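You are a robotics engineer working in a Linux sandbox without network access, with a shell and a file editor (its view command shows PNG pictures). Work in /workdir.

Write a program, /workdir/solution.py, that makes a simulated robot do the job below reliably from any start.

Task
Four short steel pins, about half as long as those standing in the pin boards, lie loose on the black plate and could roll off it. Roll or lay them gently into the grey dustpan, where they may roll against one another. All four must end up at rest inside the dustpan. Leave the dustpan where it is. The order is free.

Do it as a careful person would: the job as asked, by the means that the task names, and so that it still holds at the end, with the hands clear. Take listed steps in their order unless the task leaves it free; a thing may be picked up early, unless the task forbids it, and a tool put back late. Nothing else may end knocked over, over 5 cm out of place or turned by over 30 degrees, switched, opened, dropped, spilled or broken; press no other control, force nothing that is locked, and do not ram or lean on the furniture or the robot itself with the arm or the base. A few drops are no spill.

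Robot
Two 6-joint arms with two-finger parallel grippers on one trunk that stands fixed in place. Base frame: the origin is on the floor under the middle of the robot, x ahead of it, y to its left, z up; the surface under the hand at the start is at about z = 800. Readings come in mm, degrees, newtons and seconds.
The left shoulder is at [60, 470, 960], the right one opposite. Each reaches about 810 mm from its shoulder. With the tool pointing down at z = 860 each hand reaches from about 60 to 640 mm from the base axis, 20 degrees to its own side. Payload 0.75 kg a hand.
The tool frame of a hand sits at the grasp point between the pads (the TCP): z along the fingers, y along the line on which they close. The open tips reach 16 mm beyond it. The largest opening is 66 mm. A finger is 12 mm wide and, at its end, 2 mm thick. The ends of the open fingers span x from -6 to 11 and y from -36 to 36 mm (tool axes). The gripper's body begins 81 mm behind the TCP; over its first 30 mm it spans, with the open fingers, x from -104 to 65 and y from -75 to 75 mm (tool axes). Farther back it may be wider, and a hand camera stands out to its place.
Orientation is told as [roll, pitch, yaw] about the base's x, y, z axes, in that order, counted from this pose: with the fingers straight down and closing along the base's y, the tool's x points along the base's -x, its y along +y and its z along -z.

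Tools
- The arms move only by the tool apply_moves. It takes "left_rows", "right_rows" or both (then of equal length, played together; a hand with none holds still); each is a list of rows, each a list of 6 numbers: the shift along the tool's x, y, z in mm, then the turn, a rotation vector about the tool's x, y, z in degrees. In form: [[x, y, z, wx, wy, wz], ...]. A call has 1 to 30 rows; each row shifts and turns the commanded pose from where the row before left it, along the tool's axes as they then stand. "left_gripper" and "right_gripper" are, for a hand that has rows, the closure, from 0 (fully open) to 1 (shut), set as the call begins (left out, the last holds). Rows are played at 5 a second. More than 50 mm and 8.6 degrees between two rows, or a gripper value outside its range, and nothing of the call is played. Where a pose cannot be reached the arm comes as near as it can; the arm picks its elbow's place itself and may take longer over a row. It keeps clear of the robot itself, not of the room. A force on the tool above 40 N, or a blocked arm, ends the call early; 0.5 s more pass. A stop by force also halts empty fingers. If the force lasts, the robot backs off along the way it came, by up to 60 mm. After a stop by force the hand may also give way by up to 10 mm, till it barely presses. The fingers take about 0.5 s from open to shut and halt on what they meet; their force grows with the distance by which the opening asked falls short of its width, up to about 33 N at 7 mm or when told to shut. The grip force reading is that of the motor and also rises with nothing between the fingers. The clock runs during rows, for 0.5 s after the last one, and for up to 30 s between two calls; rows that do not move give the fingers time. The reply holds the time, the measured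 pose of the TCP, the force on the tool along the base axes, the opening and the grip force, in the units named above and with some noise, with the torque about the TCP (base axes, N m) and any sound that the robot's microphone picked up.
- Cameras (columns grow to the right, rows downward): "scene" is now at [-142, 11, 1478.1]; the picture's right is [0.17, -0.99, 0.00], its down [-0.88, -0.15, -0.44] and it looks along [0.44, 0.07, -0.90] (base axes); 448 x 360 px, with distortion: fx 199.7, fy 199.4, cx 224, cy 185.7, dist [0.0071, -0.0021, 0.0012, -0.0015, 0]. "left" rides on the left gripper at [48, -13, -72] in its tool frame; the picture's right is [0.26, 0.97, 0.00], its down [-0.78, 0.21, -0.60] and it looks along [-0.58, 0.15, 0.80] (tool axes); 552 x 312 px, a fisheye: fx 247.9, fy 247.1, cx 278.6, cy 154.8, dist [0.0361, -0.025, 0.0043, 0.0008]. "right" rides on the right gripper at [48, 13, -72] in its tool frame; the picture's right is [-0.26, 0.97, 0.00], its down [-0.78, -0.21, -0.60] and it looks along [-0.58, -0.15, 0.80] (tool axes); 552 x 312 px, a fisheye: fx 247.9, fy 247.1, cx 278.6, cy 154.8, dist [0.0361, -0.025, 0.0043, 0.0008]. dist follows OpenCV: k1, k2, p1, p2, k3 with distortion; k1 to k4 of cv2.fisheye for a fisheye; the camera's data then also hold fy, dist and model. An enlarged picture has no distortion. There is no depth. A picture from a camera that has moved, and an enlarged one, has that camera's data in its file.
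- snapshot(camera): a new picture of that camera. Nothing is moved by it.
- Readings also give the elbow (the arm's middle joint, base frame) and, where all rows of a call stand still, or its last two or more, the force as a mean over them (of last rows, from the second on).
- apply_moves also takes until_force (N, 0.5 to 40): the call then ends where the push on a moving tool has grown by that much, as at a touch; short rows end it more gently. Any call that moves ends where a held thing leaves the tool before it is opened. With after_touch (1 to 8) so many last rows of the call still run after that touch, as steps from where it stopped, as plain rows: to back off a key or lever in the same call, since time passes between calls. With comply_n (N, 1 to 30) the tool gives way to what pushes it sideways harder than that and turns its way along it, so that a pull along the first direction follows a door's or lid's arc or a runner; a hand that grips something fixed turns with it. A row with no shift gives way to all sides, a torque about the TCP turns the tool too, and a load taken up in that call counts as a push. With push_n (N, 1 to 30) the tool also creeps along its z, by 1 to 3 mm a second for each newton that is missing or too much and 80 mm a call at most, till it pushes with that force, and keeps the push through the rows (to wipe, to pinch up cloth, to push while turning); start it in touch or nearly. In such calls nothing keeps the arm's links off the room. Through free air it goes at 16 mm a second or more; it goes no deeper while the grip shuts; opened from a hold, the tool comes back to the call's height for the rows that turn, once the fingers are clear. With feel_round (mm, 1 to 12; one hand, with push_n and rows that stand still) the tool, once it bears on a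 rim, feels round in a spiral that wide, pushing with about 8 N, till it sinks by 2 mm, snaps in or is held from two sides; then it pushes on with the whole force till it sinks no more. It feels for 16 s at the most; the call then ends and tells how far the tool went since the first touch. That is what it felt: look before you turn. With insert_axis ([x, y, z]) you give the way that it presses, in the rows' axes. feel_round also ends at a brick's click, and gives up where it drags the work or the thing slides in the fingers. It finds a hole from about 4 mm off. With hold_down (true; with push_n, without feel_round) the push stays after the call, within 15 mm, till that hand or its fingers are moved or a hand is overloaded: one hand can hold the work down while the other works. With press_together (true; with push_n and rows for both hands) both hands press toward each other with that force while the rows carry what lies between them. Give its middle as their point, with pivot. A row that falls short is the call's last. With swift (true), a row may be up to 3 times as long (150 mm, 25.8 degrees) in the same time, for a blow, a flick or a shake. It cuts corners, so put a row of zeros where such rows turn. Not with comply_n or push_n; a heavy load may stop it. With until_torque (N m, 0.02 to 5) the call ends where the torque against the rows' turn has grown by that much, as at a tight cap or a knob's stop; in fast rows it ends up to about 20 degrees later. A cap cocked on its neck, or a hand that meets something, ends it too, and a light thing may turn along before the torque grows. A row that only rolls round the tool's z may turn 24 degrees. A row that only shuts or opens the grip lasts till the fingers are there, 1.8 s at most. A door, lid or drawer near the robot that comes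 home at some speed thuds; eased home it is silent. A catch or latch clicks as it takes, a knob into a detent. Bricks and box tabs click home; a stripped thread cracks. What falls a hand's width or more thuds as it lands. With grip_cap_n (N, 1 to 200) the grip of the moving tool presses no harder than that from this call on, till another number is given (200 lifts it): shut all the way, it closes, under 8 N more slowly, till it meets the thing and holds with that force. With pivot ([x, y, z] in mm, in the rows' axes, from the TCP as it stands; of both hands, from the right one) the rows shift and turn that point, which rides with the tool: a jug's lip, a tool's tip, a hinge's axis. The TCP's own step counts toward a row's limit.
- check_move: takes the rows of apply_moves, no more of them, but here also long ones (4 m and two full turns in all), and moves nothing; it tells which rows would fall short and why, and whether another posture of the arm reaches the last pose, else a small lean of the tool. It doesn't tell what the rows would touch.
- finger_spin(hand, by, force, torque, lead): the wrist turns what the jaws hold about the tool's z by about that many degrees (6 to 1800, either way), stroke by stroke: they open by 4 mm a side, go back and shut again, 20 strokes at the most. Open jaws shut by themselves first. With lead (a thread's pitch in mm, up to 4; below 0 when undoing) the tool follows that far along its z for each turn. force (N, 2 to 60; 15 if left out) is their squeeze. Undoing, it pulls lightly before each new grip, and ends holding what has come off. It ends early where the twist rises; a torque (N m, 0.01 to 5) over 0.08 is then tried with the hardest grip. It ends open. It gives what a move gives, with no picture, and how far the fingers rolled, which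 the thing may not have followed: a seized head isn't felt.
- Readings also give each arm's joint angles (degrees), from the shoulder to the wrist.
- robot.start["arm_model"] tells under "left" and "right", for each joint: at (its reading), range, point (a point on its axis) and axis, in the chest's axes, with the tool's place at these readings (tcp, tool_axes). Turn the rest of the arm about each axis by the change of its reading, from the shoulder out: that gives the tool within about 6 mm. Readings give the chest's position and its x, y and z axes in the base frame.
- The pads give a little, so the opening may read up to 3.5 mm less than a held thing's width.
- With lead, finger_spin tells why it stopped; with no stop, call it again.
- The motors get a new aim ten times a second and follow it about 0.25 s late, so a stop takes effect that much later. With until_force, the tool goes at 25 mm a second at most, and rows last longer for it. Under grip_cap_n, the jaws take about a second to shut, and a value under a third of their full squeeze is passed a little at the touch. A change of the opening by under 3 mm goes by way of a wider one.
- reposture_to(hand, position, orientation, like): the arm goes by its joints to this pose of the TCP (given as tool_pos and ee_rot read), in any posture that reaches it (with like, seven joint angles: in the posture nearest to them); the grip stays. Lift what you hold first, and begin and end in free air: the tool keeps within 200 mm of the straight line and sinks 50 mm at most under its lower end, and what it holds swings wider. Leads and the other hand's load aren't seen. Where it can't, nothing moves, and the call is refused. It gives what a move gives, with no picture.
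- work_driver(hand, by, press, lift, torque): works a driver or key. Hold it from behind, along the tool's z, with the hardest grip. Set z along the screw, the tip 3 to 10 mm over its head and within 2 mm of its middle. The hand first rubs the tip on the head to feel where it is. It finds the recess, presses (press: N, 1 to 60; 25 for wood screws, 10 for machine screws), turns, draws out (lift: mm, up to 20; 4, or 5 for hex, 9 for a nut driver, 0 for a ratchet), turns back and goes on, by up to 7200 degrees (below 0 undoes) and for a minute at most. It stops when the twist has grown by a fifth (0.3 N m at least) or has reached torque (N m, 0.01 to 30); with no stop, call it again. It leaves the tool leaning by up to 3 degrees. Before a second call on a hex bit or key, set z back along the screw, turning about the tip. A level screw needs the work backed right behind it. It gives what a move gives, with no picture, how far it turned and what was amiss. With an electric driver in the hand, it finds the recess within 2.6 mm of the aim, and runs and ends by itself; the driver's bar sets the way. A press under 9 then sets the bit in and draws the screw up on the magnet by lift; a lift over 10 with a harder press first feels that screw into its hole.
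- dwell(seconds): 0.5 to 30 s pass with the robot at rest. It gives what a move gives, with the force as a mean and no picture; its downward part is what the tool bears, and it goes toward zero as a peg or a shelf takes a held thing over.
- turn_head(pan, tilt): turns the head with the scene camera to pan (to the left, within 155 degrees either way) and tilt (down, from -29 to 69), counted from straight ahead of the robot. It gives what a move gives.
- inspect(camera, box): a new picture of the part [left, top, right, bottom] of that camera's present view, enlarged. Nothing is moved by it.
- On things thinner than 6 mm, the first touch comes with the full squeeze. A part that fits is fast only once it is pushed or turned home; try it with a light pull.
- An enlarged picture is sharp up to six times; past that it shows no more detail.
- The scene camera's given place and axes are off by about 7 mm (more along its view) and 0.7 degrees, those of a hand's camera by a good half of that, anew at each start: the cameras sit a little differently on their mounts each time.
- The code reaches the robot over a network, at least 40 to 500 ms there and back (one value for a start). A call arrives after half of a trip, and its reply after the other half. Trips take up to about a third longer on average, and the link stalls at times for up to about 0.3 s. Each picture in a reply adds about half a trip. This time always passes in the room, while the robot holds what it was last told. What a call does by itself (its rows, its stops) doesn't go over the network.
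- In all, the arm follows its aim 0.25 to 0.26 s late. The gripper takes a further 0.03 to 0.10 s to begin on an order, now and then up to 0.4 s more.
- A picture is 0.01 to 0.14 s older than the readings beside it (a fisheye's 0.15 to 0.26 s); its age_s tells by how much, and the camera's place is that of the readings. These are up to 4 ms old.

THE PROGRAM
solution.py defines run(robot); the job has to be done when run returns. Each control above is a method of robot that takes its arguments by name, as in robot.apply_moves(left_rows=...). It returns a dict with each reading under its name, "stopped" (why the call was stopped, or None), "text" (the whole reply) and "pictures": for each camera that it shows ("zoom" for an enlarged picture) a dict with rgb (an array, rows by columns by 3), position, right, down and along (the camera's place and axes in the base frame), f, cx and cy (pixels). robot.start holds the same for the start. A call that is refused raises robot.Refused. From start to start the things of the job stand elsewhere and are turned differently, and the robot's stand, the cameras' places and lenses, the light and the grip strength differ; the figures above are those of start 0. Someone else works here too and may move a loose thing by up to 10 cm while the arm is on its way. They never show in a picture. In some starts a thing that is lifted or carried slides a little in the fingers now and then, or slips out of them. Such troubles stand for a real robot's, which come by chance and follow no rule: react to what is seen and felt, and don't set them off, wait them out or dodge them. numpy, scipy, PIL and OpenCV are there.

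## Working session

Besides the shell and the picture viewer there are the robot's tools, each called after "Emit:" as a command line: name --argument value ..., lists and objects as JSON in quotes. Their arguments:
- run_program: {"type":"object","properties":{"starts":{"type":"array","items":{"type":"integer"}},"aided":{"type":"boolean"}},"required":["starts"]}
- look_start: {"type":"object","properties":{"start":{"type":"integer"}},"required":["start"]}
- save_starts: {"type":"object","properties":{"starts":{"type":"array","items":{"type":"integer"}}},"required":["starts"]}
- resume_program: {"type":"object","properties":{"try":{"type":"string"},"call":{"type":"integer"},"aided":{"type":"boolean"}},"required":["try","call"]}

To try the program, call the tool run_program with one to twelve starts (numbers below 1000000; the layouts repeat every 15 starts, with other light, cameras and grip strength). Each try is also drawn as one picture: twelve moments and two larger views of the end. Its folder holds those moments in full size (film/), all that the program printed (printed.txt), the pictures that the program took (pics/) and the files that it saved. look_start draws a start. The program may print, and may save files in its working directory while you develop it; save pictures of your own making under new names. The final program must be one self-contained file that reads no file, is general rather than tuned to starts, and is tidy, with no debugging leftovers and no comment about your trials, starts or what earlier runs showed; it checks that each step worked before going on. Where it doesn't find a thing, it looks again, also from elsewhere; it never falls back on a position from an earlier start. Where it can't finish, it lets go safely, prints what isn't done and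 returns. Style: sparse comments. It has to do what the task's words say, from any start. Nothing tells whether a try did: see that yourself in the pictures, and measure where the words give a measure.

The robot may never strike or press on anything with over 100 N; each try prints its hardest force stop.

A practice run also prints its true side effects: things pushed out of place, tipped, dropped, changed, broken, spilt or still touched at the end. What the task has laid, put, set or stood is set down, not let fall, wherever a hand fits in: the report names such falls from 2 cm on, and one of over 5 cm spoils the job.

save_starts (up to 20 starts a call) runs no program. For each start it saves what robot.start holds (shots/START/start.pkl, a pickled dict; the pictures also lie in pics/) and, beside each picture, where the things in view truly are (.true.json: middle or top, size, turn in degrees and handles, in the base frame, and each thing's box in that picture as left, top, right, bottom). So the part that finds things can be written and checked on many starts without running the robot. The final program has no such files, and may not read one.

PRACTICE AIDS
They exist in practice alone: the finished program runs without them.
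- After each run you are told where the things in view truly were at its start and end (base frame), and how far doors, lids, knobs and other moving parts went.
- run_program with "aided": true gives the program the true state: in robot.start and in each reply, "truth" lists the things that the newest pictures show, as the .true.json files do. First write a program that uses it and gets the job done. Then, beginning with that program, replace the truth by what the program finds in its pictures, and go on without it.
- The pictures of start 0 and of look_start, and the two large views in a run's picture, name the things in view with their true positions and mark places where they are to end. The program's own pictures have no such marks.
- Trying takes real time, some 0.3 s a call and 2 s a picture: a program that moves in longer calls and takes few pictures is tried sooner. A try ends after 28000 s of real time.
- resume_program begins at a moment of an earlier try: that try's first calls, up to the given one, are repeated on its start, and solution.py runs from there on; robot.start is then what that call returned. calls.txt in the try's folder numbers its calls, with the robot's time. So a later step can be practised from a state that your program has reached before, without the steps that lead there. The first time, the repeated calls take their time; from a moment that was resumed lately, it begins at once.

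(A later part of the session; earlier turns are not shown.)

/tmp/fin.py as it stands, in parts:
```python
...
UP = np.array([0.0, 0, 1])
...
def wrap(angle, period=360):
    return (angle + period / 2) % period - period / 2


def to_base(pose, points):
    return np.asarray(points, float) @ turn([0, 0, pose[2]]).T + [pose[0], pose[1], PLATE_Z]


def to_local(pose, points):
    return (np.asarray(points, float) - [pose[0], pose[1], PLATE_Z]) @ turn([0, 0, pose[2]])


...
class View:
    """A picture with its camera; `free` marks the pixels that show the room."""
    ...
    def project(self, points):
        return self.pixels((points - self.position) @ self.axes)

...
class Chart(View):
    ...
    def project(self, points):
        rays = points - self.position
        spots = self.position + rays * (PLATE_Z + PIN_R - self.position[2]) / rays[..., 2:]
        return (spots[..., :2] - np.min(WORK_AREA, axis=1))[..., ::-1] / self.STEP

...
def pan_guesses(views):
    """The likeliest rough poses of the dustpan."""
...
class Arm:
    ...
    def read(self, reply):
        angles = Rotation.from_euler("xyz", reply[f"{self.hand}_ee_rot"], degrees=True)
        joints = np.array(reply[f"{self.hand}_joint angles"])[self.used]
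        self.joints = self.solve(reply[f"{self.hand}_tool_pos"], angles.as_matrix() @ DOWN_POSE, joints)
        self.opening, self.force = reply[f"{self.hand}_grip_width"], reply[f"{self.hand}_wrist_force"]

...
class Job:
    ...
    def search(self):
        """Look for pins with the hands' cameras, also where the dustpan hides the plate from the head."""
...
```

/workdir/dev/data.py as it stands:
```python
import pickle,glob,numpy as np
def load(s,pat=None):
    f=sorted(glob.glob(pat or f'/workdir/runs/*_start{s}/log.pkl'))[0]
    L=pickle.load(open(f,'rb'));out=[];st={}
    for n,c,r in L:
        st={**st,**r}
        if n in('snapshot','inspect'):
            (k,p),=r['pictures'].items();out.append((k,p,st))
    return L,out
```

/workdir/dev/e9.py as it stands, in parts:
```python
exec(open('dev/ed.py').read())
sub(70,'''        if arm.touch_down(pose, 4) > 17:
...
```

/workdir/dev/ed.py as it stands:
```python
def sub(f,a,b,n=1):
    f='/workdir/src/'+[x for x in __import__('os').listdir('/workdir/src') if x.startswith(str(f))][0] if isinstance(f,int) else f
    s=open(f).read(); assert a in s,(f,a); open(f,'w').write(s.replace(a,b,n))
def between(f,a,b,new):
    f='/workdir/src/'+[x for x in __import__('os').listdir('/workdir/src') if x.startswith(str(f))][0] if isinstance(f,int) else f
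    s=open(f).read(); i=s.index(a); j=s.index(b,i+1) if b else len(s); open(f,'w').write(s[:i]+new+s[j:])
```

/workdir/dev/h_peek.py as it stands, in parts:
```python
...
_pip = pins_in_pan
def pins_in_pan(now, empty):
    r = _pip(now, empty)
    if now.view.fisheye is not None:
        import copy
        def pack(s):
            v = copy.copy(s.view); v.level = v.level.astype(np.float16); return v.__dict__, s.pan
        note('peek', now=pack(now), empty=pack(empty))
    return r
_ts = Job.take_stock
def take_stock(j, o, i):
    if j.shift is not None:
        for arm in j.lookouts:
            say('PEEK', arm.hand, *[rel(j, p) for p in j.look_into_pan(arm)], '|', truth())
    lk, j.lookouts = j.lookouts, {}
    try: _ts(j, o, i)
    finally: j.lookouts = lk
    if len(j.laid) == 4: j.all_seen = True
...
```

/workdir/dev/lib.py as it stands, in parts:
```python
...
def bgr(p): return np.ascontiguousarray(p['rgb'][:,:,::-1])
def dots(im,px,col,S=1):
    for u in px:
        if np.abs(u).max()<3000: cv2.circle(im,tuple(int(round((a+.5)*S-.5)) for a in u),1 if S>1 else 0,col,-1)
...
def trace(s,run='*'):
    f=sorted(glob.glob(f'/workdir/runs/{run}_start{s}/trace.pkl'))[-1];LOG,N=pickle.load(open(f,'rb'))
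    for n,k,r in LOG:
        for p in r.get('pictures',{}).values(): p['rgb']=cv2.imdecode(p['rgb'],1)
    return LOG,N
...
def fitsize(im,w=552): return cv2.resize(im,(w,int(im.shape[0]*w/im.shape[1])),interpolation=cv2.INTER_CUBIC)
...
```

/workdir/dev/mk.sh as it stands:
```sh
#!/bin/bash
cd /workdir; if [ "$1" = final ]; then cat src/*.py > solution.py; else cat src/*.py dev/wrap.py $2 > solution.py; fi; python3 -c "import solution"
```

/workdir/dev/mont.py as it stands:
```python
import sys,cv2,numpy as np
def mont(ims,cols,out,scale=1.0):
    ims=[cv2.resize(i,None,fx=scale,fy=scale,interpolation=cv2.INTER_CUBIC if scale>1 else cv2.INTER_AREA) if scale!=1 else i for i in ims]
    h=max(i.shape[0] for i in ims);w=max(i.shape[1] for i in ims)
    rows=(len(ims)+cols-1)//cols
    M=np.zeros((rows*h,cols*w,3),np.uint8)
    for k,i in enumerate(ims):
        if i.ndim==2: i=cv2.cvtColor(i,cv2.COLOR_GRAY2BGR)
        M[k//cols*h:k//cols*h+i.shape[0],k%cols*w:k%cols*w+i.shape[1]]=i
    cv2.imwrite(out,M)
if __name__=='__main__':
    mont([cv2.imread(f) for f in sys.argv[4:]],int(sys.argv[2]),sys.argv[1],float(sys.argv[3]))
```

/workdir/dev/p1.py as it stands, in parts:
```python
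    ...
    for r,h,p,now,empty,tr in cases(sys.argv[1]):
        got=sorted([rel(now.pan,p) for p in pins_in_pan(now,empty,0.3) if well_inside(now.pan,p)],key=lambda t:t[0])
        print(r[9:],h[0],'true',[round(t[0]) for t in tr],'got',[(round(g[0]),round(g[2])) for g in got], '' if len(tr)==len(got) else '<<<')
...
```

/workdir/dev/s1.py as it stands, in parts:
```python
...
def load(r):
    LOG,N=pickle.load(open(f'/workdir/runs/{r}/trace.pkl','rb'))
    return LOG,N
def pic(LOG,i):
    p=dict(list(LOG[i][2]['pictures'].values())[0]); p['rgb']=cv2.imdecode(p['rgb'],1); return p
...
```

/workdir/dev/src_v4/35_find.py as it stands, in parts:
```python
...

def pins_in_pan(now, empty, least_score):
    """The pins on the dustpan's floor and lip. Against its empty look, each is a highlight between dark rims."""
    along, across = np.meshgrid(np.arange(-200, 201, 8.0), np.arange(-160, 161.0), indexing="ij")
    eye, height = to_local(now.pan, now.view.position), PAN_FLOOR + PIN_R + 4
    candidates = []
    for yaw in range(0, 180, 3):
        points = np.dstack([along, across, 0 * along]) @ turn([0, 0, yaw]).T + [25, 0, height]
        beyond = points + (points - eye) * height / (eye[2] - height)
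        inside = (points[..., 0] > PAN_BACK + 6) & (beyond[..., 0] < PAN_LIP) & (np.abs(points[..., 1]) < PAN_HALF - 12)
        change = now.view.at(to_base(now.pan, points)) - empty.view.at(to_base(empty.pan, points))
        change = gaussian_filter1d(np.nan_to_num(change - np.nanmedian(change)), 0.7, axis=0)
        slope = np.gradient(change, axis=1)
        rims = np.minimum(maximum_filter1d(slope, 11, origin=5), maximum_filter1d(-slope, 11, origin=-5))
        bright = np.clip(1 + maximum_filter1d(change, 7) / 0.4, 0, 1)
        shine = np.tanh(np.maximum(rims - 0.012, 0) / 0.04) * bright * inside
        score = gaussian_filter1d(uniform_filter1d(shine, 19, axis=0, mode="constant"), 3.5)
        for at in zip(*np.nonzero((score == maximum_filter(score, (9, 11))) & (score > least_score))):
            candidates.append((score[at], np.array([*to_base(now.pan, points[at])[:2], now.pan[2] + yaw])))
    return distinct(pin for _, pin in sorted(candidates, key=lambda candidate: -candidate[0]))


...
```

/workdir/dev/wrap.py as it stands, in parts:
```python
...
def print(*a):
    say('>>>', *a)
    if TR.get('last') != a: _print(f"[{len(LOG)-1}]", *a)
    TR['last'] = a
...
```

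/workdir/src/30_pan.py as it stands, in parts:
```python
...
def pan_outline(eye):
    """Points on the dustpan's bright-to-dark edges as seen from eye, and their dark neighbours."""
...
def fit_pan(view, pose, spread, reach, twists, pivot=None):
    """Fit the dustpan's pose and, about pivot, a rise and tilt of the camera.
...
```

```bash
cd /workdir; cat dev/s1.py | head -30; cat dev/h_peek.py; python3 - <<'E'
exec(open('dev/lib.py').read())
L,N=trace(165,'022')
for i,(n,k,r) in enumerate(L):
    if n in('snapshot','inspect'): print(i,n[:4],k.get('camera'),end=' | ')
print()
for n in N:
    if n['kind'] in('look','sight'): print(n['kind'],n['call'],n['hand'],n.get('pose'),n.get('pan'),n.get('w'))
E
```

```text
import sys,pickle,cv2,numpy as np
sys.path.insert(0,'/workdir')
exec(''.join(open(f).read() for f in sorted(__import__('glob').glob('/workdir/src/*.py'))))
np.set_printoptions(precision=1,suppress=True,linewidth=200)
def load(r):
    LOG,N=pickle.load(open(f'/workdir/runs/{r}/trace.pkl','rb'))
    return LOG,N
def pic(LOG,i):
    p=dict(list(LOG[i][2]['pictures'].values())[0]); p['rgb']=cv2.imdecode(p['rgb'],1); return p
def hand_view(LOG,n):
    v=View(pic(LOG,n['call'])); v.position,v.axes=n['view']
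    sections = finger_sections(np.linspace(TIP_Z, -70, 10))
    for side, i in itertools.product((1, -1), range(len(sections) - 1)):
        v.hide(on_tool(n['pose'], finger_corners(n['w'], side, sections[i:i + 2])), 4)
    return v
if __name__=='__main__':
    LOG,N=load(sys.argv[1]); a,b=int(sys.argv[2]),int(sys.argv[3])
    pan=[n for n in N if n['kind']=='survey'][-1]['pan']
    rows=[]
    for n in N:
        if n['kind']=='look' and a<=n['call']<=b:
            v=hand_view(LOG,n); ch=chart_plate([v],pan); P=pins_on_plate(ch); print(n['call'],n['hand'],n['pose'],P)
            im=(ch.level*200+40*(1-ch.free)).astype(np.uint8)[::-1,::-1]
            im=cv2.cvtColor(cv2.resize(im,(614,312)),cv2.COLOR_GRAY2BGR)
            rows.append(np.hstack([pic(LOG,n['call'])['rgb'][...,::-1],im]))
    cv2.imwrite('/tmp/s1.png',np.vstack(rows[-4:]))

# ---- peek test
def rel(j, p): return np.r_[to_local(j.pan, to_base(p, [0, 0, 0]))[:2], wrap(p[2] - j.pan[2] - 90, 180)]
_pip = pins_in_pan
def pins_in_pan(now, empty):
    r = _pip(now, empty)
    if now.view.fisheye is not None:
        import copy
        def pack(s):
            v = copy.copy(s.view); v.level = v.level.astype(np.float16); return v.__dict__, s.pan
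        note('peek', now=pack(now), empty=pack(empty))
    return r
_ts = Job.take_stock
def take_stock(j, o, i):
    if j.shift is not None:
        for arm in j.lookouts:
            say('PEEK', arm.hand, *[rel(j, p) for p in j.look_into_pan(arm)], '|', truth())
    lk, j.lookouts = j.lookouts, {}
    try: _ts(j, o, i)
    finally: j.lookouts = lk
    if len(j.laid) == 4: j.all_seen = True
Job.take_stock = take_stock
4 snap scene | 5 insp scene | 6 insp scene | 7 insp scene | 9 snap left | 11 snap left | 14 snap right | 16 snap right | 18 insp scene | 19 insp scene | 20 insp scene | 22 snap left | 25 snap left | 27 snap left | 35 snap left | 52 insp scene | 53 insp scene | 54 insp scene | 57 snap left | 61 snap right | 64 snap left | 66 snap left | 68 snap left | 70 snap left | 73 snap right | 75 snap right | 82 snap right | 100 insp scene | 101 insp scene | 102 insp scene | 105 snap left | 110 snap right | 113 snap left | 115 snap left | 117 snap left | 119 snap left | 122 snap right | 125 snap right | 127 snap right | 134 snap right | 152 insp scene | 153 insp scene | 154 insp scene | 157 snap left | 
sight 9 left None [473.  -97.5  -5.5] None
look 11 left [435.3 -25.5 903.1 -87.8  23.5  32.5] None 28.9
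sight 11 left None [472.1 -95.2  -5.5] None
sight 14 right None [476.5 -88.3  -5.5] None
look 16 right [ 459.2 -104.   900.5   84.5    6.     9.8] None 28.9
sight 16 right None [474.5 -86.6  -5.5] None
look 22 left [ 270.6  401.7 1059.7    0.    -0.1   -0.1] None 66.0
look 25 left [297.7 311.3 907.6  -0.6   9.3  26.9] None 38.9
look 27 left [293.3 328.3 852.   -1.5  10.1  25.9] None 38.9
look 35 left [294.  336.9 820.5  -1.6  10.4  25.9] None 39.0
look 57 left [437.3 -20.  901.7 -87.6  22.9  31.9] None 29.0
look 61 right [ 458.2 -106.5  903.3   85.3    6.2   10.4] None 28.9
look 64 left [ 268.1  399.7 1056.6   -0.2    0.     0.1] None 66.1
look 66 left [ 412.   367.4 1059.5   -0.1    0.1   19.4] None 66.1
look 68 left [ 396.9  130.9 1062.4    0.4   -0.1   20.8] None 66.1
look 70 left [ 273.8  116.9 1059.4   -0.1    0.4    0.1] None 66.1
look 73 right [ 306.1 -241.   902.1    0.3   -0.3   10.2] None 44.0
look 75 right [ 299.  -251.1  851.4    0.1    0.2   10.4] None 44.0
look 82 right [ 299.3 -252.9  818.5    0.6   -0.2    9.8] None 44.0
look 105 left [435.7 -20.  901.7 -87.4  23.   32. ] None 28.9
look 110 right [ 458.  -108.5  902.4   85.1    6.3   10.4] None 29.1
look 113 left [ 268.1  398.  1060.9   -0.1   -0.1   -0.3] None 65.9
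look 115 left [ 407.6  370.6 1060.4   -0.2    0.2   19.9] None 65.9
look 117 left [ 403.1  126.7 1061.3    0.1   -0.1   20.5] None 65.9
look 119 left [ 272.8  120.9 1054.     0.1    0.7    0. ] None 65.9
look 122 right [ 269.1 -397.8 1057.3    0.1   -0.    -0.4] None 65.8
look 125 right [ 300.5 -331.6  897.6   -0.2    0.1    9.7] None 44.0
look 127 right [ 301.8 -331.3  851.1   -0.    -0.1   10.3] None 44.0
look 134 right [ 298.4 -332.1  820.4   -0.6    0.1    9.8] None 44.3
look 157 left [437.1 -22.3 902.5 -87.6  23.1  32.2] None 29.1
```

```bash
cd /workdir; cat > dev/q1.py <<'E'
exec(open('/workdir/dev/s1.py').read().split("if __name__")[0])
LOG,N=load('022_start165')
def rel(pan,p): return np.r_[to_local(pan, to_base(p, [0, 0, 0]))[:2], wrap(p[2] - pan[2] - 90, 180)]
looks={n['call']:n for n in N if n['kind']=='look'}
ims=[]
for cs in ((11,57,105,157),(16,61,110,110)):
    ims.append(np.hstack([cv2.resize(pic(LOG,c)['rgb'][...,::-1],(460,260)) for c in cs]))
ims.append(np.hstack([cv2.resize(pic(LOG,c)['rgb'][...,::-1],(460,368)) for c in (7,54,102,154)]))
cv2.imwrite('/tmp/q1.png',np.vstack(ims))
E
python3 dev/q1.py
```

```text
(no output)
```

View /tmp/q1.png

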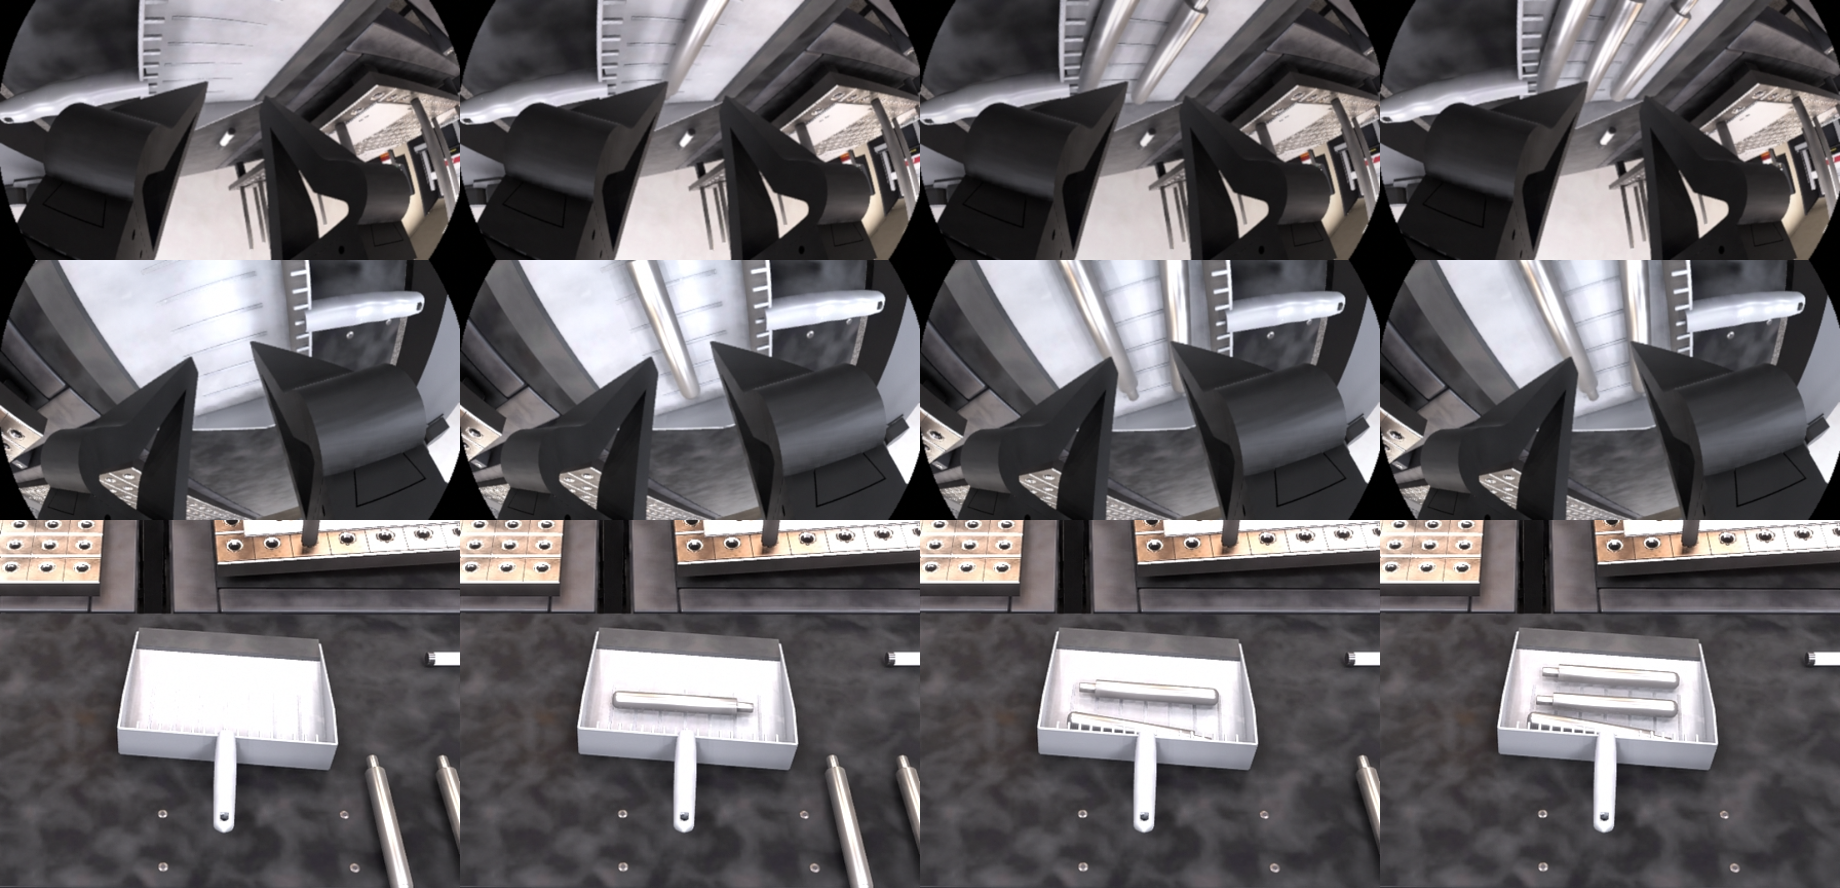

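```bash
cd /workdir; python3 - <<'E'
exec(open('dev/ed.py').read())
f='dev/h_peek.py'
sub(f,"def pins_in_pan(now, empty):\n    r = _pip(now, empty)","def pins_in_pan(now, empty, least_score):\n    r = _pip(now, empty, least_score)")
sub(f,"def take_stock(j, o, i):","def take_stock(j, o):")
sub(f,"_ts(j, o, i)","_ts(j, o)")
E
grep -l PEEK runs/*/trace.txt; dev/mk.sh dev dev/h_peek.py
```

```text
runs/018_start105/trace.txt
runs/018_start106/trace.txt
runs/018_start107/trace.txt
runs/018_start113/trace.txt
runs/018_start117/trace.txt
runs/018_start119/trace.txt
```

Emit:
run_program --starts '[165,167,173,177,179,180,182,188]' --aided true

```text
start 165: the program ran to its end; ended at 373 s after 211 calls; force stops 0; side effects: none; picture: runs/023_start165/film.png
truly, at the start (base frame, mm): short locating pin middle [306.0, 250.0, 811.0], turned -90.0 degrees; dustpan top [473.0, -88.0, 805.0], turned -5.0 degrees; short locating pin middle [305.0, -250.0, 811.0], turned -90.0 degrees; short locating pin middle [306.0, 330.0, 811.0], turned -90.0 degrees; short locating pin middle [305.0, -330.0, 811.0], turned -90.0 degrees; dustpan middle [435.0, -85.0, 832.0], turned -5.0 degrees; locating pin middle [693.0, -197.0, 1010.0], turned -90.0 degrees; marker pen middle [550.0, -420.0, 809.0], turned -90.0 degrees
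truly, at the end (base frame, mm): short locating pin middle [490.0, -67.0, 815.0], turned 169.0 degrees; dustpan top [473.0, -88.0, 805.0], turned -5.0 degrees; short locating pin middle [418.0, -86.0, 814.0], turned 175.0 degrees; short locating pin middle [455.0, -68.0, 815.0], turned -6.0 degrees; short locating pin middle [524.0, -98.0, 815.0], turned -5.0 degrees; marker pen middle [550.0, -420.0, 809.0], turned -90.0 degrees
truly, parts that move: long blank flange turns from -100 (shut) to 100 (open) degrees: 0 at the start, 0 to 0 on the way, 0 at the end; long blank flange turns from -100 (shut) to 100 (open) degrees: -0 at the start, -0 to -0 on the way, -0 at the end
[34] Setback: the pin is no longer where it was.
[211] All four pins lie in the dustpan.
[211] END pan[473. -88.  -5.] in(15,22,15 a-6) in(-55,-3,14) in(-20,18,15 a-1) in(52,-6,15) maxF 30

start 167: the program ran to its end; ended at 494 s after 239 calls; force stops 0; side effects: none; picture: runs/023_start167/film.png
truly, at the start (base frame, mm): short locating pin middle [356.0, 200.0, 811.0], turned -90.0 degrees; dustpan top [551.0, -114.0, 805.0], turned 1.0 degrees; short locating pin middle [355.0, -300.0, 811.0], turned -90.0 degrees; short locating pin middle [356.0, 280.0, 811.0], turned -90.0 degrees; short locating pin middle [355.0, -380.0, 811.0], turned -90.0 degrees; dustpan middle [513.0, -115.0, 832.0], turned 1.0 degrees; locating pin middle [743.0, -247.0, 1010.0], turned -90.0 degrees; marker pen middle [600.0, -470.0, 809.0], turned -90.0 degrees
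truly, at the end (base frame, mm): short locating pin middle [546.0, -107.0, 815.0], turned -179.0 degrees; dustpan top [551.0, -114.0, 805.0], turned 1.0 degrees; short locating pin middle [499.0, -112.0, 814.0], turned 178.0 degrees; short locating pin middle [589.0, -107.0, 815.0], turned 1.0 degrees; short locating pin middle [524.0, -126.0, 815.0], turned 1.0 degrees
truly, parts that move: long blank flange turns from -100 (shut) to 100 (open) degrees: 0 at the start, 0 to 0 on the way, 0 at the end; long blank flange turns from -100 (shut) to 100 (open) degrees: -0 at the start, -0 to -0 on the way, -0 at the end
[129] Setback: the pin is no longer where it was.
[239] All four pins lie in the dustpan.
[239] END pan[ 551. -114.    1.] in(-5,7,15) in(-52,3,14 a-3) in(38,6,15) in(-27,-12,15) maxF 30

start 173: the program ran to its end; ended at 636 s after 311 calls; force stops 0; side effects: none; picture: runs/023_start173/film.png
truly, at the start (base frame, mm): short locating pin middle [356.0, 250.0, 811.0], turned -90.0 degrees; dustpan top [536.0, 17.0, 805.0], turned -27.0 degrees; short locating pin middle [355.0, -250.0, 811.0], turned -90.0 degrees; short locating pin middle [356.0, 330.0, 811.0], turned -90.0 degrees; short locating pin middle [355.0, -330.0, 811.0], turned -90.0 degrees; dustpan middle [503.0, 34.0, 832.0], turned -27.0 degrees
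truly, at the end (base frame, mm): short locating pin middle [483.0, 47.0, 814.0], turned 153.0 degrees; dustpan top [536.0, 17.0, 805.0], turned -27.0 degrees; short locating pin middle [530.0, 2.0, 815.0], turned -27.0 degrees; short locating pin middle [574.0, -26.0, 815.0], turned 153.0 degrees; short locating pin middle [550.0, -9.0, 815.0], turned 153.0 degrees
truly, parts that move: long blank flange turns from -100 (shut) to 100 (open) degrees: 0 at the start, 0 to 0 on the way, 0 at the end; long blank flange turns from -100 (shut) to 100 (open) degrees: -0 at the start, -0 to -0 on the way, -0 at the end
[36] Setback: the pin is no longer where it was.
[223] Setback: stopped in row 2 (right hand): the held thing left the tool; the commanded pose is now the measured one.
[311] All four pins lie in the dustpan.
[311] END pan[536.  17. -27.] in(-61,3,14) in(1,-16,15) in(53,-21,15) in(24,-17,15) maxF 30

start 177: the program ran to its end; ended at 561 s after 273 calls; force stops 0; side effects: none; picture: runs/023_start177/film.png
truly, at the start (base frame, mm): short locating pin middle [356.0, 200.0, 811.0], turned -90.0 degrees; dustpan top [458.0, -45.0, 805.0], turned 22.0 degrees; short locating pin middle [355.0, -300.0, 811.0], turned -90.0 degrees; short locating pin middle [356.0, 280.0, 811.0], turned -90.0 degrees; short locating pin middle [355.0, -380.0, 811.0], turned -90.0 degrees; dustpan middle [423.0, -59.0, 832.0], turned 22.0 degrees
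truly, at the end (base frame, mm): short locating pin middle [458.0, -24.0, 815.0], turned -154.0 degrees; dustpan top [458.0, -45.0, 805.0], turned 22.0 degrees; short locating pin middle [400.0, -66.0, 814.0], turned -159.0 degrees; short locating pin middle [495.0, -12.0, 815.0], turned -158.0 degrees; short locating pin middle [442.0, -53.0, 815.0], turned 30.0 degrees
truly, parts that move: long blank flange turns from -100 (shut) to 100 (open) degrees: 0 at the start, 0 to 0 on the way, 0 at the end; long blank flange turns from -100 (shut) to 100 (open) degrees: -0 at the start, -0 to -0 on the way, -0 at the end
[86] Setback: stopped in row 4 (right hand): the held thing left the tool; the commanded pose is now the measured one.
[153] Setback: stopped in row 9 (left hand): the held thing left the tool; the commanded pose is now the measured one.
[221] Setback: stopped in row 12 (left hand): the held thing left the tool; the commanded pose is now the measured one.
[273] All four pins lie in the dustpan.
[273] END pan[458. -45.  22.] in(8,19,15 a4) in(-62,2,14 a-1) in(47,17,15) in(-18,-1,15 a8) maxF 29

start 179: the program ran to its end; ended at 393 s after 181 calls; force stops 0; side effects: none; picture: runs/023_start179/film.png
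truly, at the start (base frame, mm): short locating pin middle [356.0, 250.0, 811.0], turned -90.0 degrees; dustpan top [507.0, 10.0, 805.0], turned -6.0 degrees; short locating pin middle [355.0, -250.0, 811.0], turned -90.0 degrees; short locating pin middle [356.0, 330.0, 811.0], turned -90.0 degrees; short locating pin middle [355.0, -330.0, 811.0], turned -90.0 degrees; dustpan middle [469.0, 14.0, 832.0], turned -6.0 degrees; locating pin middle [743.0, -197.0, 1010.0], turned -90.0 degrees
truly, at the end (base frame, mm): short locating pin middle [463.0, 25.0, 814.0], turned -5.0 degrees; dustpan top [507.0, 10.0, 805.0], turned -6.0 degrees; short locating pin middle [531.0, -7.0, 815.0], turned -7.0 degrees; short locating pin middle [491.0, 26.0, 815.0], turned -8.0 degrees; short locating pin middle [559.0, -12.0, 815.0], turned -6.0 degrees
truly, parts that move: long blank flange turns from -100 (shut) to 100 (open) degrees: 0 at the start, 0 to 0 on the way, 0 at the end; long blank flange turns from -100 (shut) to 100 (open) degrees: -0 at the start, -0 to -0 on the way, -0 at the end
[181] All four pins lie in the dustpan.
[181] END pan[507.  10.  -6.] in(-45,10,14 a1) in(26,-14,15 a-1) in(-18,14,15 a-2) in(54,-16,15) maxF 31

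start 180: the program ran to its end; ended at 410 s after 234 calls; force stops 0; side effects: none; picture: runs/023_start180/film.png
truly, at the start (base frame, mm): short locating pin middle [306.0, 250.0, 811.0], turned -90.0 degrees; dustpan top [473.0, -88.0, 805.0], turned -5.0 degrees; short locating pin middle [305.0, -250.0, 811.0], turned -90.0 degrees; short locating pin middle [306.0, 330.0, 811.0], turned -90.0 degrees; short locating pin middle [305.0, -330.0, 811.0], turned -90.0 degrees; dustpan middle [435.0, -85.0, 832.0], turned -5.0 degrees; locating pin middle [693.0, -197.0, 1010.0], turned -90.0 degrees
truly, at the end (base frame, mm): short locating pin middle [431.0, -82.0, 814.0], turned -9.0 degrees; dustpan top [473.0, -88.0, 805.0], turned -5.0 degrees; short locating pin middle [405.0, -83.0, 814.0], turned 174.0 degrees; short locating pin middle [517.0, -93.0, 815.0], turned -5.0 degrees; short locating pin middle [455.0, -92.0, 814.0], turned 174.0 degrees; marker pen middle [550.0, -420.0, 809.0], turned -90.0 degrees
truly, parts that move: long blank flange turns from -100 (shut) to 100 (open) degrees: 0 at the start, 0 to 0 on the way, 0 at the end; long blank flange turns from -100 (shut) to 100 (open) degrees: -0 at the start, -0 to -0 on the way, -0 at the end; long blank flange turns from -100 (shut) to 100 (open) degrees: -0 at the start, -0 to -0 on the way, -0 at the end
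[234] All four pins lie in the dustpan.
[234] END pan[473. -88.  -5.] in(-42,2,14 a-4) in(-68,-1,14 a-1) in(44,-1,15) in(-18,-6,14 a-1) maxF 28

start 182: the program ran to its end; ended at 381 s after 230 calls; force stops 0; side effects: none; picture: runs/023_start182/film.png
truly, at the start (base frame, mm): short locating pin middle [356.0, 200.0, 811.0], turned -90.0 degrees; dustpan top [551.0, -114.0, 805.0], turned 1.0 degrees; short locating pin middle [356.0, -300.0, 811.0], turned -90.0 degrees; short locating pin middle [356.0, 280.0, 811.0], turned -90.0 degrees; short locating pin middle [356.0, -380.0, 811.0], turned -90.0 degrees; dustpan middle [513.0, -115.0, 832.0], turned 1.0 degrees; locating pin middle [743.0, -247.0, 1010.0], turned -90.0 degrees; marker pen middle [600.0, -470.0, 809.0], turned -90.0 degrees; locating pin middle [745.0, -500.0, 1029.0], turned -90.0 degrees
truly, at the end (base frame, mm): short locating pin middle [535.0, -119.0, 815.0], turned -179.0 degrees; dustpan top [547.0, -114.0, 805.0], turned 0.0 degrees; short locating pin middle [487.0, -120.0, 814.0], turned -180.0 degrees; short locating pin middle [629.0, -118.0, 815.0], turned -179.0 degrees; short locating pin middle [511.0, -121.0, 814.0], turned 0.0 degrees
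truly, parts that move: long blank flange turns from -100 (shut) to 100 (open) degrees: 0 at the start, 0 to 0 on the way, 0 at the end; long blank flange turns from -100 (shut) to 100 (open) degrees: -0 at the start, -0 to -0 on the way, -0 at the end; long blank flange turns from -100 (shut) to 100 (open) degrees: 0 at the start, 0 to 0 on the way, 0 at the end
[230] All four pins lie in the dustpan.
[230] END pan[ 547. -114.    0.] in(-12,-5,15 a1) in(-60,-6,14) in(82,-4,15 a1) in(-36,-7,14) maxF 28

start 188: the program ran to its end; ended at 653 s after 318 calls; force stops 0; side effects: none; picture: runs/023_start188/film.png
truly, at the start (base frame, mm): short locating pin middle [356.0, 250.0, 811.0], turned -90.0 degrees; dustpan top [536.0, 17.0, 805.0], turned -27.0 degrees; short locating pin middle [355.0, -250.0, 811.0], turned -90.0 degrees; short locating pin middle [356.0, 330.0, 811.0], turned -90.0 degrees; short locating pin middle [355.0, -330.0, 811.0], turned -90.0 degrees; dustpan middle [503.0, 34.0, 832.0], turned -27.0 degrees
truly, at the end (base frame, mm): short locating pin middle [479.0, 60.0, 814.0], turned 151.0 degrees; dustpan top [533.0, 18.0, 805.0], turned -28.0 degrees; short locating pin middle [513.0, -10.0, 815.0], turned 154.0 degrees; short locating pin middle [562.0, -36.0, 815.0], turned 155.0 degrees; short locating pin middle [543.0, -20.0, 815.0], turned 154.0 degrees
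truly, parts that move: long blank flange turns from -100 (shut) to 100 (open) degrees: 0 at the start, 0 to 0 on the way, 0 at the end; long blank flange turns from -100 (shut) to 100 (open) degrees: -0 at the start, -0 to -0 on the way, -0 at the end
[83] Setback: stopped in row 9 (right hand): the held thing left the tool; the commanded pose is now the measured one.
[267] Setback: stopped in row 10 (right hand): the held thing left the tool; the commanded pose is now the measured one.
[318] All four pins lie in the dustpan.
[318] END pan[533.  18. -28.] in(-67,12,14 a-1) in(-5,-34,15 a2) in(51,-34,15 a3) in(27,-29,15 a2) maxF 31
```

```bash
cd /workdir; grep -E -A1 "SURVEY" runs/023_start182/trace.txt | cut -c1-230; tail -42 runs/023_start182/trace.txt | cut -c1-230
```

```text
[7 6s] SURVEY [ 545.9 -109.9    0.7] loose [344.  204.6   0.2] [344.5 284.2   0.2] [ 345.5 -376.4    0. ] [ 345.5 -296.8    0. ] laid 
      truth pan[ 551. -114.    1.] (356,200,11) (356,-300,11) (356,280,11) (356,-380,11)
--
[24 40s] SURVEY [ 549.5 -112.6    0.7] loose [348.5 201.8   0. ] [348.5 281.8   0.2] [ 349.5 -299.2    0. ] [ 349.  -379.2   -0.2] laid 
      truth pan[ 551. -114.    1.] (356,200,11) (356,-300,11) (356,280,11) (356,-380,11)
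--
[59 102s] SURVEY [ 549.4 -112.6    0.7] loose [348.5 201.8   0. ] [348.  281.8   0.2] [ 349.  -379.2    0. ] laid [-12.  -8.   0.] 
      truth pan[ 551. -114.    1.] (356,200,11) in(-14,-6,15) (356,280,11) (356,-380,11)
--
[96 164s] SURVEY [ 545.6 -113.3    0.3] loose [347.5 200.8   0.2] [347.5 280.7   0. ] laid [-8.1 -7.4  0.4] [ 2.1 -5.9  0.6] 
      truth pan[ 547. -114.    0.] (356,200,11) in(-58,-6,14) (356,280,11) in(11,-7,15)
--
[128 216s] SURVEY [ 545.6 -113.2    0.3] loose [348.2  20.7  13.8] [347.5 280.7   0. ] laid [-8.1 -7.5  0.4] [ 2.1 -6.   0.6] 
      truth pan[ 547. -114.    0.] (355,22,11 a14) in(-58,-6,14) (356,280,11) in(11,-7,15)
--
[162 273s] SURVEY [ 545.5 -113.2    0.3] loose [347.5 280.7   0. ] laid [-8.  -7.4  0.4] [ 2.2 -6.   0.6] [13.9 -5.8  0.1] 
      truth pan[ 547. -114.    0.] in(30,-4,15 a1) in(-58,-6,14) (356,280,11) in(-26,-7,15)
--
[195 323s] SURVEY [ 545.6 -113.2    0.3] loose [347.4  42.4  15.2] laid [-8.  -7.5  0.4] [ 2.2 -6.   0.6] [13.9 -5.8  0. ] 
      truth pan[ 547. -114.    0.] in(30,-4,15 a1) in(-58,-6,14) (354,44,11 a15) in(-26,-7,15)
--
[230 381s] SURVEY [ 595.9 -115.8    0.5] loose laid [-58.4  -4.5   0.3] [-48.2  -3.    0.5] [-36.5  -2.9  -0.1] [-10.9  -3.2  -0.2] 
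      truth pan[ 547. -114.    0.] in(-12,-5,15 a1) in(-60,-6,14) in(82,-4,15 a1) in(-36,-7,14)
[195 323s] SURVEY [ 545.6 -113.2    0.3] loose [347.4  42.4  15.2] laid [-8.  -7.5  0.4] [ 2.2 -6.   0.6] [13.9 -5.8  0. ] 
      truth pan[ 547. -114.    0.] in(30,-4,15 a1) in(-58,-6,14) (354,44,11 a15) in(-26,-7,15)
[195 323s] TASK right [347.4  42.4  15.2] cost33  [347.1  42.4 817.8  15.2   0.   26. ] 44.0
[196 328s]    move r [347.1  42.4 902.8  15.2   0.   26. ] err [-2.3  0.9 -6.7  0.5 -1.3 -0.2] F26 Fz-2 w44.0 
[197 328s]    refind [347.4  52.1  15.8] exp [347.4  42.4  15.2]
[198 330s]    move r [347.1  52.1 849.8  15.8   0.   26. ] err [-0.5  1.1  1.9 -0.3  0.2  0.2] F8 Fz6 w44.0 
[199 330s]    refind [348.2  50.8  15.2] exp [347.4  52.1  15.8]
[200 331s]    move r [347.5  50.6 849.8  15.2   0.   26. ] err [ 1.5 -0.6 -1.   0.1 -0.1  0. ] F13 Fz1 w44.0 
[201 331s]    refind [348.6  51.3  15.5] exp [347.8  50.7  15.2]
[202 333s]    move r [347.4  51.  833.8  15.5   0.   26. ] err [ 0.4 -0.3  1.3 -0.4 -0.2 -0. ] F7 Fz5 w44.0 
[203 334s]    move r [347.4  51.  824.8  15.5   0.   26. ] err [-1.7 -0.2 -1.1  0.1  0.2  0. ] F6 Fz5 w44.0 
[204 335s]    move r [347.4  51.  821.8  15.5   0.   26. ] err [-1.3 -0.1 -0.8  0.2  0.2  0. ] F5 Fz5 w44.0 
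[205 336s]    move r [347.4  51.  818.8  15.5   0.   26. ] err [-1.9  0.1 -0.7  0.1  0.3 -0.1] F8 Fz7 w43.6 
[206 337s]    move r [347.4  51.  815.8  15.5   0.   26. ] err [-1.9  0.5  2.2  0.2  0.3  0.1] F14 Fz11 w43.4 
[206 337s]    touch 0.2
[207 338s]    move r [347.4  51.  821.   15.5   0.   26. ] err [-2.4 -0.9 -3.1  0.2 -0.1 -0.2] F8 Fz-8 w44.1 
[208 339s]    move r [347.4  51.  821.   15.5   0.   26. ] err [ 0.9 -0.4  0.4 -0.   0.1  0. ] F7 Fz-6 w44.1 
[209 339s]    refind [352.2  51.5  15.8] exp [347.7  51.1  15.5]
[210 341s]    grip 0 21.1 pan[ 547. -114.    0.] in(30,-4,15 a1) in(-58,-6,14) (355,44,11 a15) in(-26,-7,15)
[210 341s] PICKED [ 5.5 -0.   9. ] pan[ 547. -114.    0.] in(30,-4,15 a1) in(-58,-6,14) (355,44,11 a15) in(-26,-7,15)
[211 342s]    move r [348.8  50.8 841.5  15.6   0.2  25.9] err [-0.7 -2.2 -6.9  0.2 -0.5 -0.3] F12 Fz-11 w21.1 pan[ 547. -114.    0.] in(30,-4,15 a1) in(-58,-6,14) (354,41,24 a16 t89) in(-26,-7,15)
[212 344s]    move r [348.8  50.8 841.5  15.6   0.2  25.9] err [ 0.9 -0.3  1.4 -0.6  0.   0.1] F15 Fz-7 w21.1 
[214 351s]    move r [ 587.3 -118.5  866.5   90.3  -18.    25.9] err [ 0.1  2.2  5.3  0.  -0.6  0.6] F19 Fz-0 w21.1 
[214 351s] CARRIED believed [45.2  2.3 61.8] pan[ 547. -114.    0.] in(30,-4,15 a1) in(-58,-6,14) in(46,-3,63 a0 t92) in(-26,-7,15)
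[215 354s]    move r [ 587.3 -118.5  840.4   90.3  -18.    25.9] err [ 0.2  0.   2.7 -0.1 -0.1  0. ] F6 Fz6 w21.1 
[216 355s]    move r [ 582.3 -118.5  834.4   90.3  -18.    25.9] err [ 5.1  0.2  8.8 -0.4 -1.1  0.7] F27 Fz-1 w21.1 
[217 356s]    move r [ 582.3 -118.5  832.4   90.3  -18.    25.9] err [ 5.5  0.2 10.6 -0.2 -1.4  0.8] F16 Fz9 w21.1 
[218 357s]    move r [ 582.3 -118.5  829.4   90.3  -18.    25.9] err [ 7.   0.  13.1 -1.  -1.7  1.1] F17 Fz8 w21.0 
[218 357s]    touch 14.1
[219 359s]    move r [ 582.3 -118.5  846.4   90.3  -18.    25.9] err [-0.5  0.4 -2.  -0.   0.1  0.1] F10 Fz-10 w21.1 
[220 360s]    grip 29.0 28.9 pan[ 547. -114.    0.] in(-12,-5,15 a1) in(-60,-6,14) in(82,-4,15 a1) in(-36,-7,14)
[221 362s]    move r [ 562.1 -149.1  910.    90.2  -18.2   26.2] err [ 1.2  0.6 -1.1  0.3  0.1 -0.1] F24 Fz-3 w28.9 
[222 366s]    move r [ 190. -430. 1060.    0.    0.    0.] err [-0.6 -1.5 -1.9 -0.2  0.6  1. ] F12 Fz7 w28.9 
[226 375s]    move r [ 572.  -147.1  902.5   90.6  -12.4   18.3] err [-6.1  6.  -6.8  0.6  0.9 -0.6] F28 Fz-3 w28.9 
[227 376s]    move r [ 572.  -147.1  902.5   90.6  -12.4   18.3] err [-0.5  0.1 -3.3  0.1  0.4 -0.1] F14 Fz-4 w28.9 
[228 377s]    move r [ 572.  -147.1  902.5   90.6  -12.4   18.3] err [ 0.3 -0.2  0.4 -0.1  0.1  0.1] F22 Fz-2 w28.9 
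[230 381s]    move r [ 190. -430. 1060.    0.    0.    0.] err [-0.3 -1.1 -0.2 -0.4  0.6  1.2] F11 Fz6 w28.9 
[230 381s] PEEK right [35.4  7.5 -3. ] [-64.4 -43.4  -3. ] | pan[ 547. -114.    0.] in(-12,-5,15 a1) in(-60,-6,14) in(82,-4,15 a1) in(-36,-7,14)
[230 381s] SURVEY [ 595.9 -115.8    0.5] loose laid [-58.4  -4.5   0.3] [-48.2  -3.    0.5] [-36.5  -2.9  -0.1] [-10.9  -3.2  -0.2] 
      truth pan[ 547. -114.    0.] in(-12,-5,15 a1) in(-60,-6,14) in(82,-4,15 a1) in(-36,-7,14)
[230 381s] >>> All four pins lie in the dustpan.
[230 381s] >>> END pan[ 547. -114.    0.] in(-12,-5,15 a1) in(-60,-6,14) in(82,-4,15 a1) in(-36,-7,14) maxF 28
```

```bash
cd /workdir; sed -i 's/now,empty,0.3)/now,empty,0.33)/' dev/p1.py; python3 dev/p1.py '023_*' | tee /tmp/p1.txt | grep '<<<'; wc -l /tmp/p1.txt
```

```text
165 l true [2] got [] <<<
165 l true [-33, 33] got [(-33, -3)] <<<
165 l true [-55, -2, 33] got [(-54, -3), (-1, 0)] <<<
165 l true [-55, -20, 15, 52] got [(-53, 0), (-13, 6), (16, -6)] <<<
173 r true [-9, 26] got [(-5, -3)] <<<
180 l true [-2] got [] <<<
180 l true [-68, -42, -18, 44] got [(-68, -3), (-45, -6), (-20, -6), (44, 0), (62, 0)] <<<
182 r true [-60, -36, -12, 82] got [(-65, -3), (35, -3)] <<<
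188 r true [-3, 31, 54] got [(0, -6), (39, -3)] <<<
188 r true [-3, 31, 54] got [(0, -6), (38, 0)] <<<
188 r true [-3, 31, 54] got [(0, -6), (39, -3)] <<<
188 r true [-3, 31, 54] got [(1, -3), (39, -3)] <<<
188 r true [-67, -5, 27, 51] got [(-63, -3), (34, -3), (55, 0)] <<<
101 /tmp/p1.txt
```

```bash
cd /workdir; cat > dev/q2.py <<'E'
exec(open('dev/lib.py').read())
L,N=trace(182,'023')
I=[i for i,(n,k,r) in enumerate(L) if n=='inspect']
print(I[-8:])
ims=[]
views=[View(pic(L,i)) for i in I[-3:-1]]
print(list(pan_guesses(views)))
v=View(pic(L,I[-1]));im=bgr(pic(L,I[-1]))
for g in [*pan_guesses(views),np.array([542,-110.5,0.3])]:
    fit,sh,c=fit_pan(v,g,np.array([30,30,10,8,.5,.5]),25,range(-6,7,3));print(g,fit,round(sh,2),c)
    o=im.copy();pts,_=pan_outline(to_local(fit,v.position));dots(o,v.project(to_base(fit,pts)-fit[3]*UP),(0,0,255));ims.append(fitsize(o,600))
cv2.imwrite('/tmp/q2.png',np.hstack([ims[0],ims[-1]]))
E
python3 dev/q2.py; python3 - <<'E'
import glob,pickle,numpy as np,re
T=[]
for f in sorted(glob.glob('/workdir/runs/0[12][0-9]_*/trace.txt')):
    r=f.split('/')[3]
    if r[:3] in('017','020') or int(r[:3])<14: continue
    L=open(f).read().split('\n');car=None
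    for l in L:
        if 'CARRIED' in l: car=[float(x) for x in re.search(r'believed \[([^\]]*)\]',l).group(1).split()]
        if 'PICKED' in l or 'TASK' in l: car=None
        m=re.search(r'touch (-?[\d.]+)',l)
        if m: T.append((r,'pick' if car is None else 'pan' if abs(car[0])<110 and abs(car[1])<100 else 'plate',float(m.group(1))))
for k in('pick','pan','plate'):
    a=np.array([t[2] for t in T if t[1]==k]);print(k,len(a),np.percentile(a,[0,5,25,50,75,95,99,100]).round(1),[(t[0],t[2]) for t in T if t[1]==k and t[2]>7.5])
E
```

```text
[157, 158, 188, 189, 190, 223, 224, 225]
[array([ 586., -128.,    0.]), array([574., -68.,  18.]), array([514., -74.,  84.])]
[ 586. -128.    0.] [ 592.3 -113.1    0.5    3.4    0.3    0.4] 0.85 189
[574. -68.  18.] [609.2 -99.5  14.2  -2.9   0.1   0.3] 0.2 38
[514. -74.  84.] [514.4 -83.4  90.2   4.4  -0.1  -0.3] 0.27 52
[ 542.  -110.5    0.3] [ 539.3 -111.2    0.3  -11.4    0.5    0.3] 0.84 187
pick 269 [-3.7 -1.6 -0.8 -0.1  0.5  1.9  2.6  3. ] []
pan 185 [-7.4 -6.  -4.  -1.8  3.   9.4 12.3 14.1] [('014_start10', 11.4), ('014_start10', 8.0), ('014_start11', 10.2), ('016_start14', 9.0), ('016_start14', 10.7), ('016_start17', 9.1), ('018_start119', 8.2), ('018_start119', 11.1), ('019_start122', 12.0), ('019_start128', 12.3), ('022_start175', 9.4), ('023_start167', 8.2), ('023_start173', 9.2), ('023_start179', 8.4), ('023_start179', 12.3), ('023_start182', 14.1), ('023_start188', 10.1)]
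plate 34 [-5.9 -4.  -2.6 -1.8 -0.7  0.9  2.6  3.3] []
```

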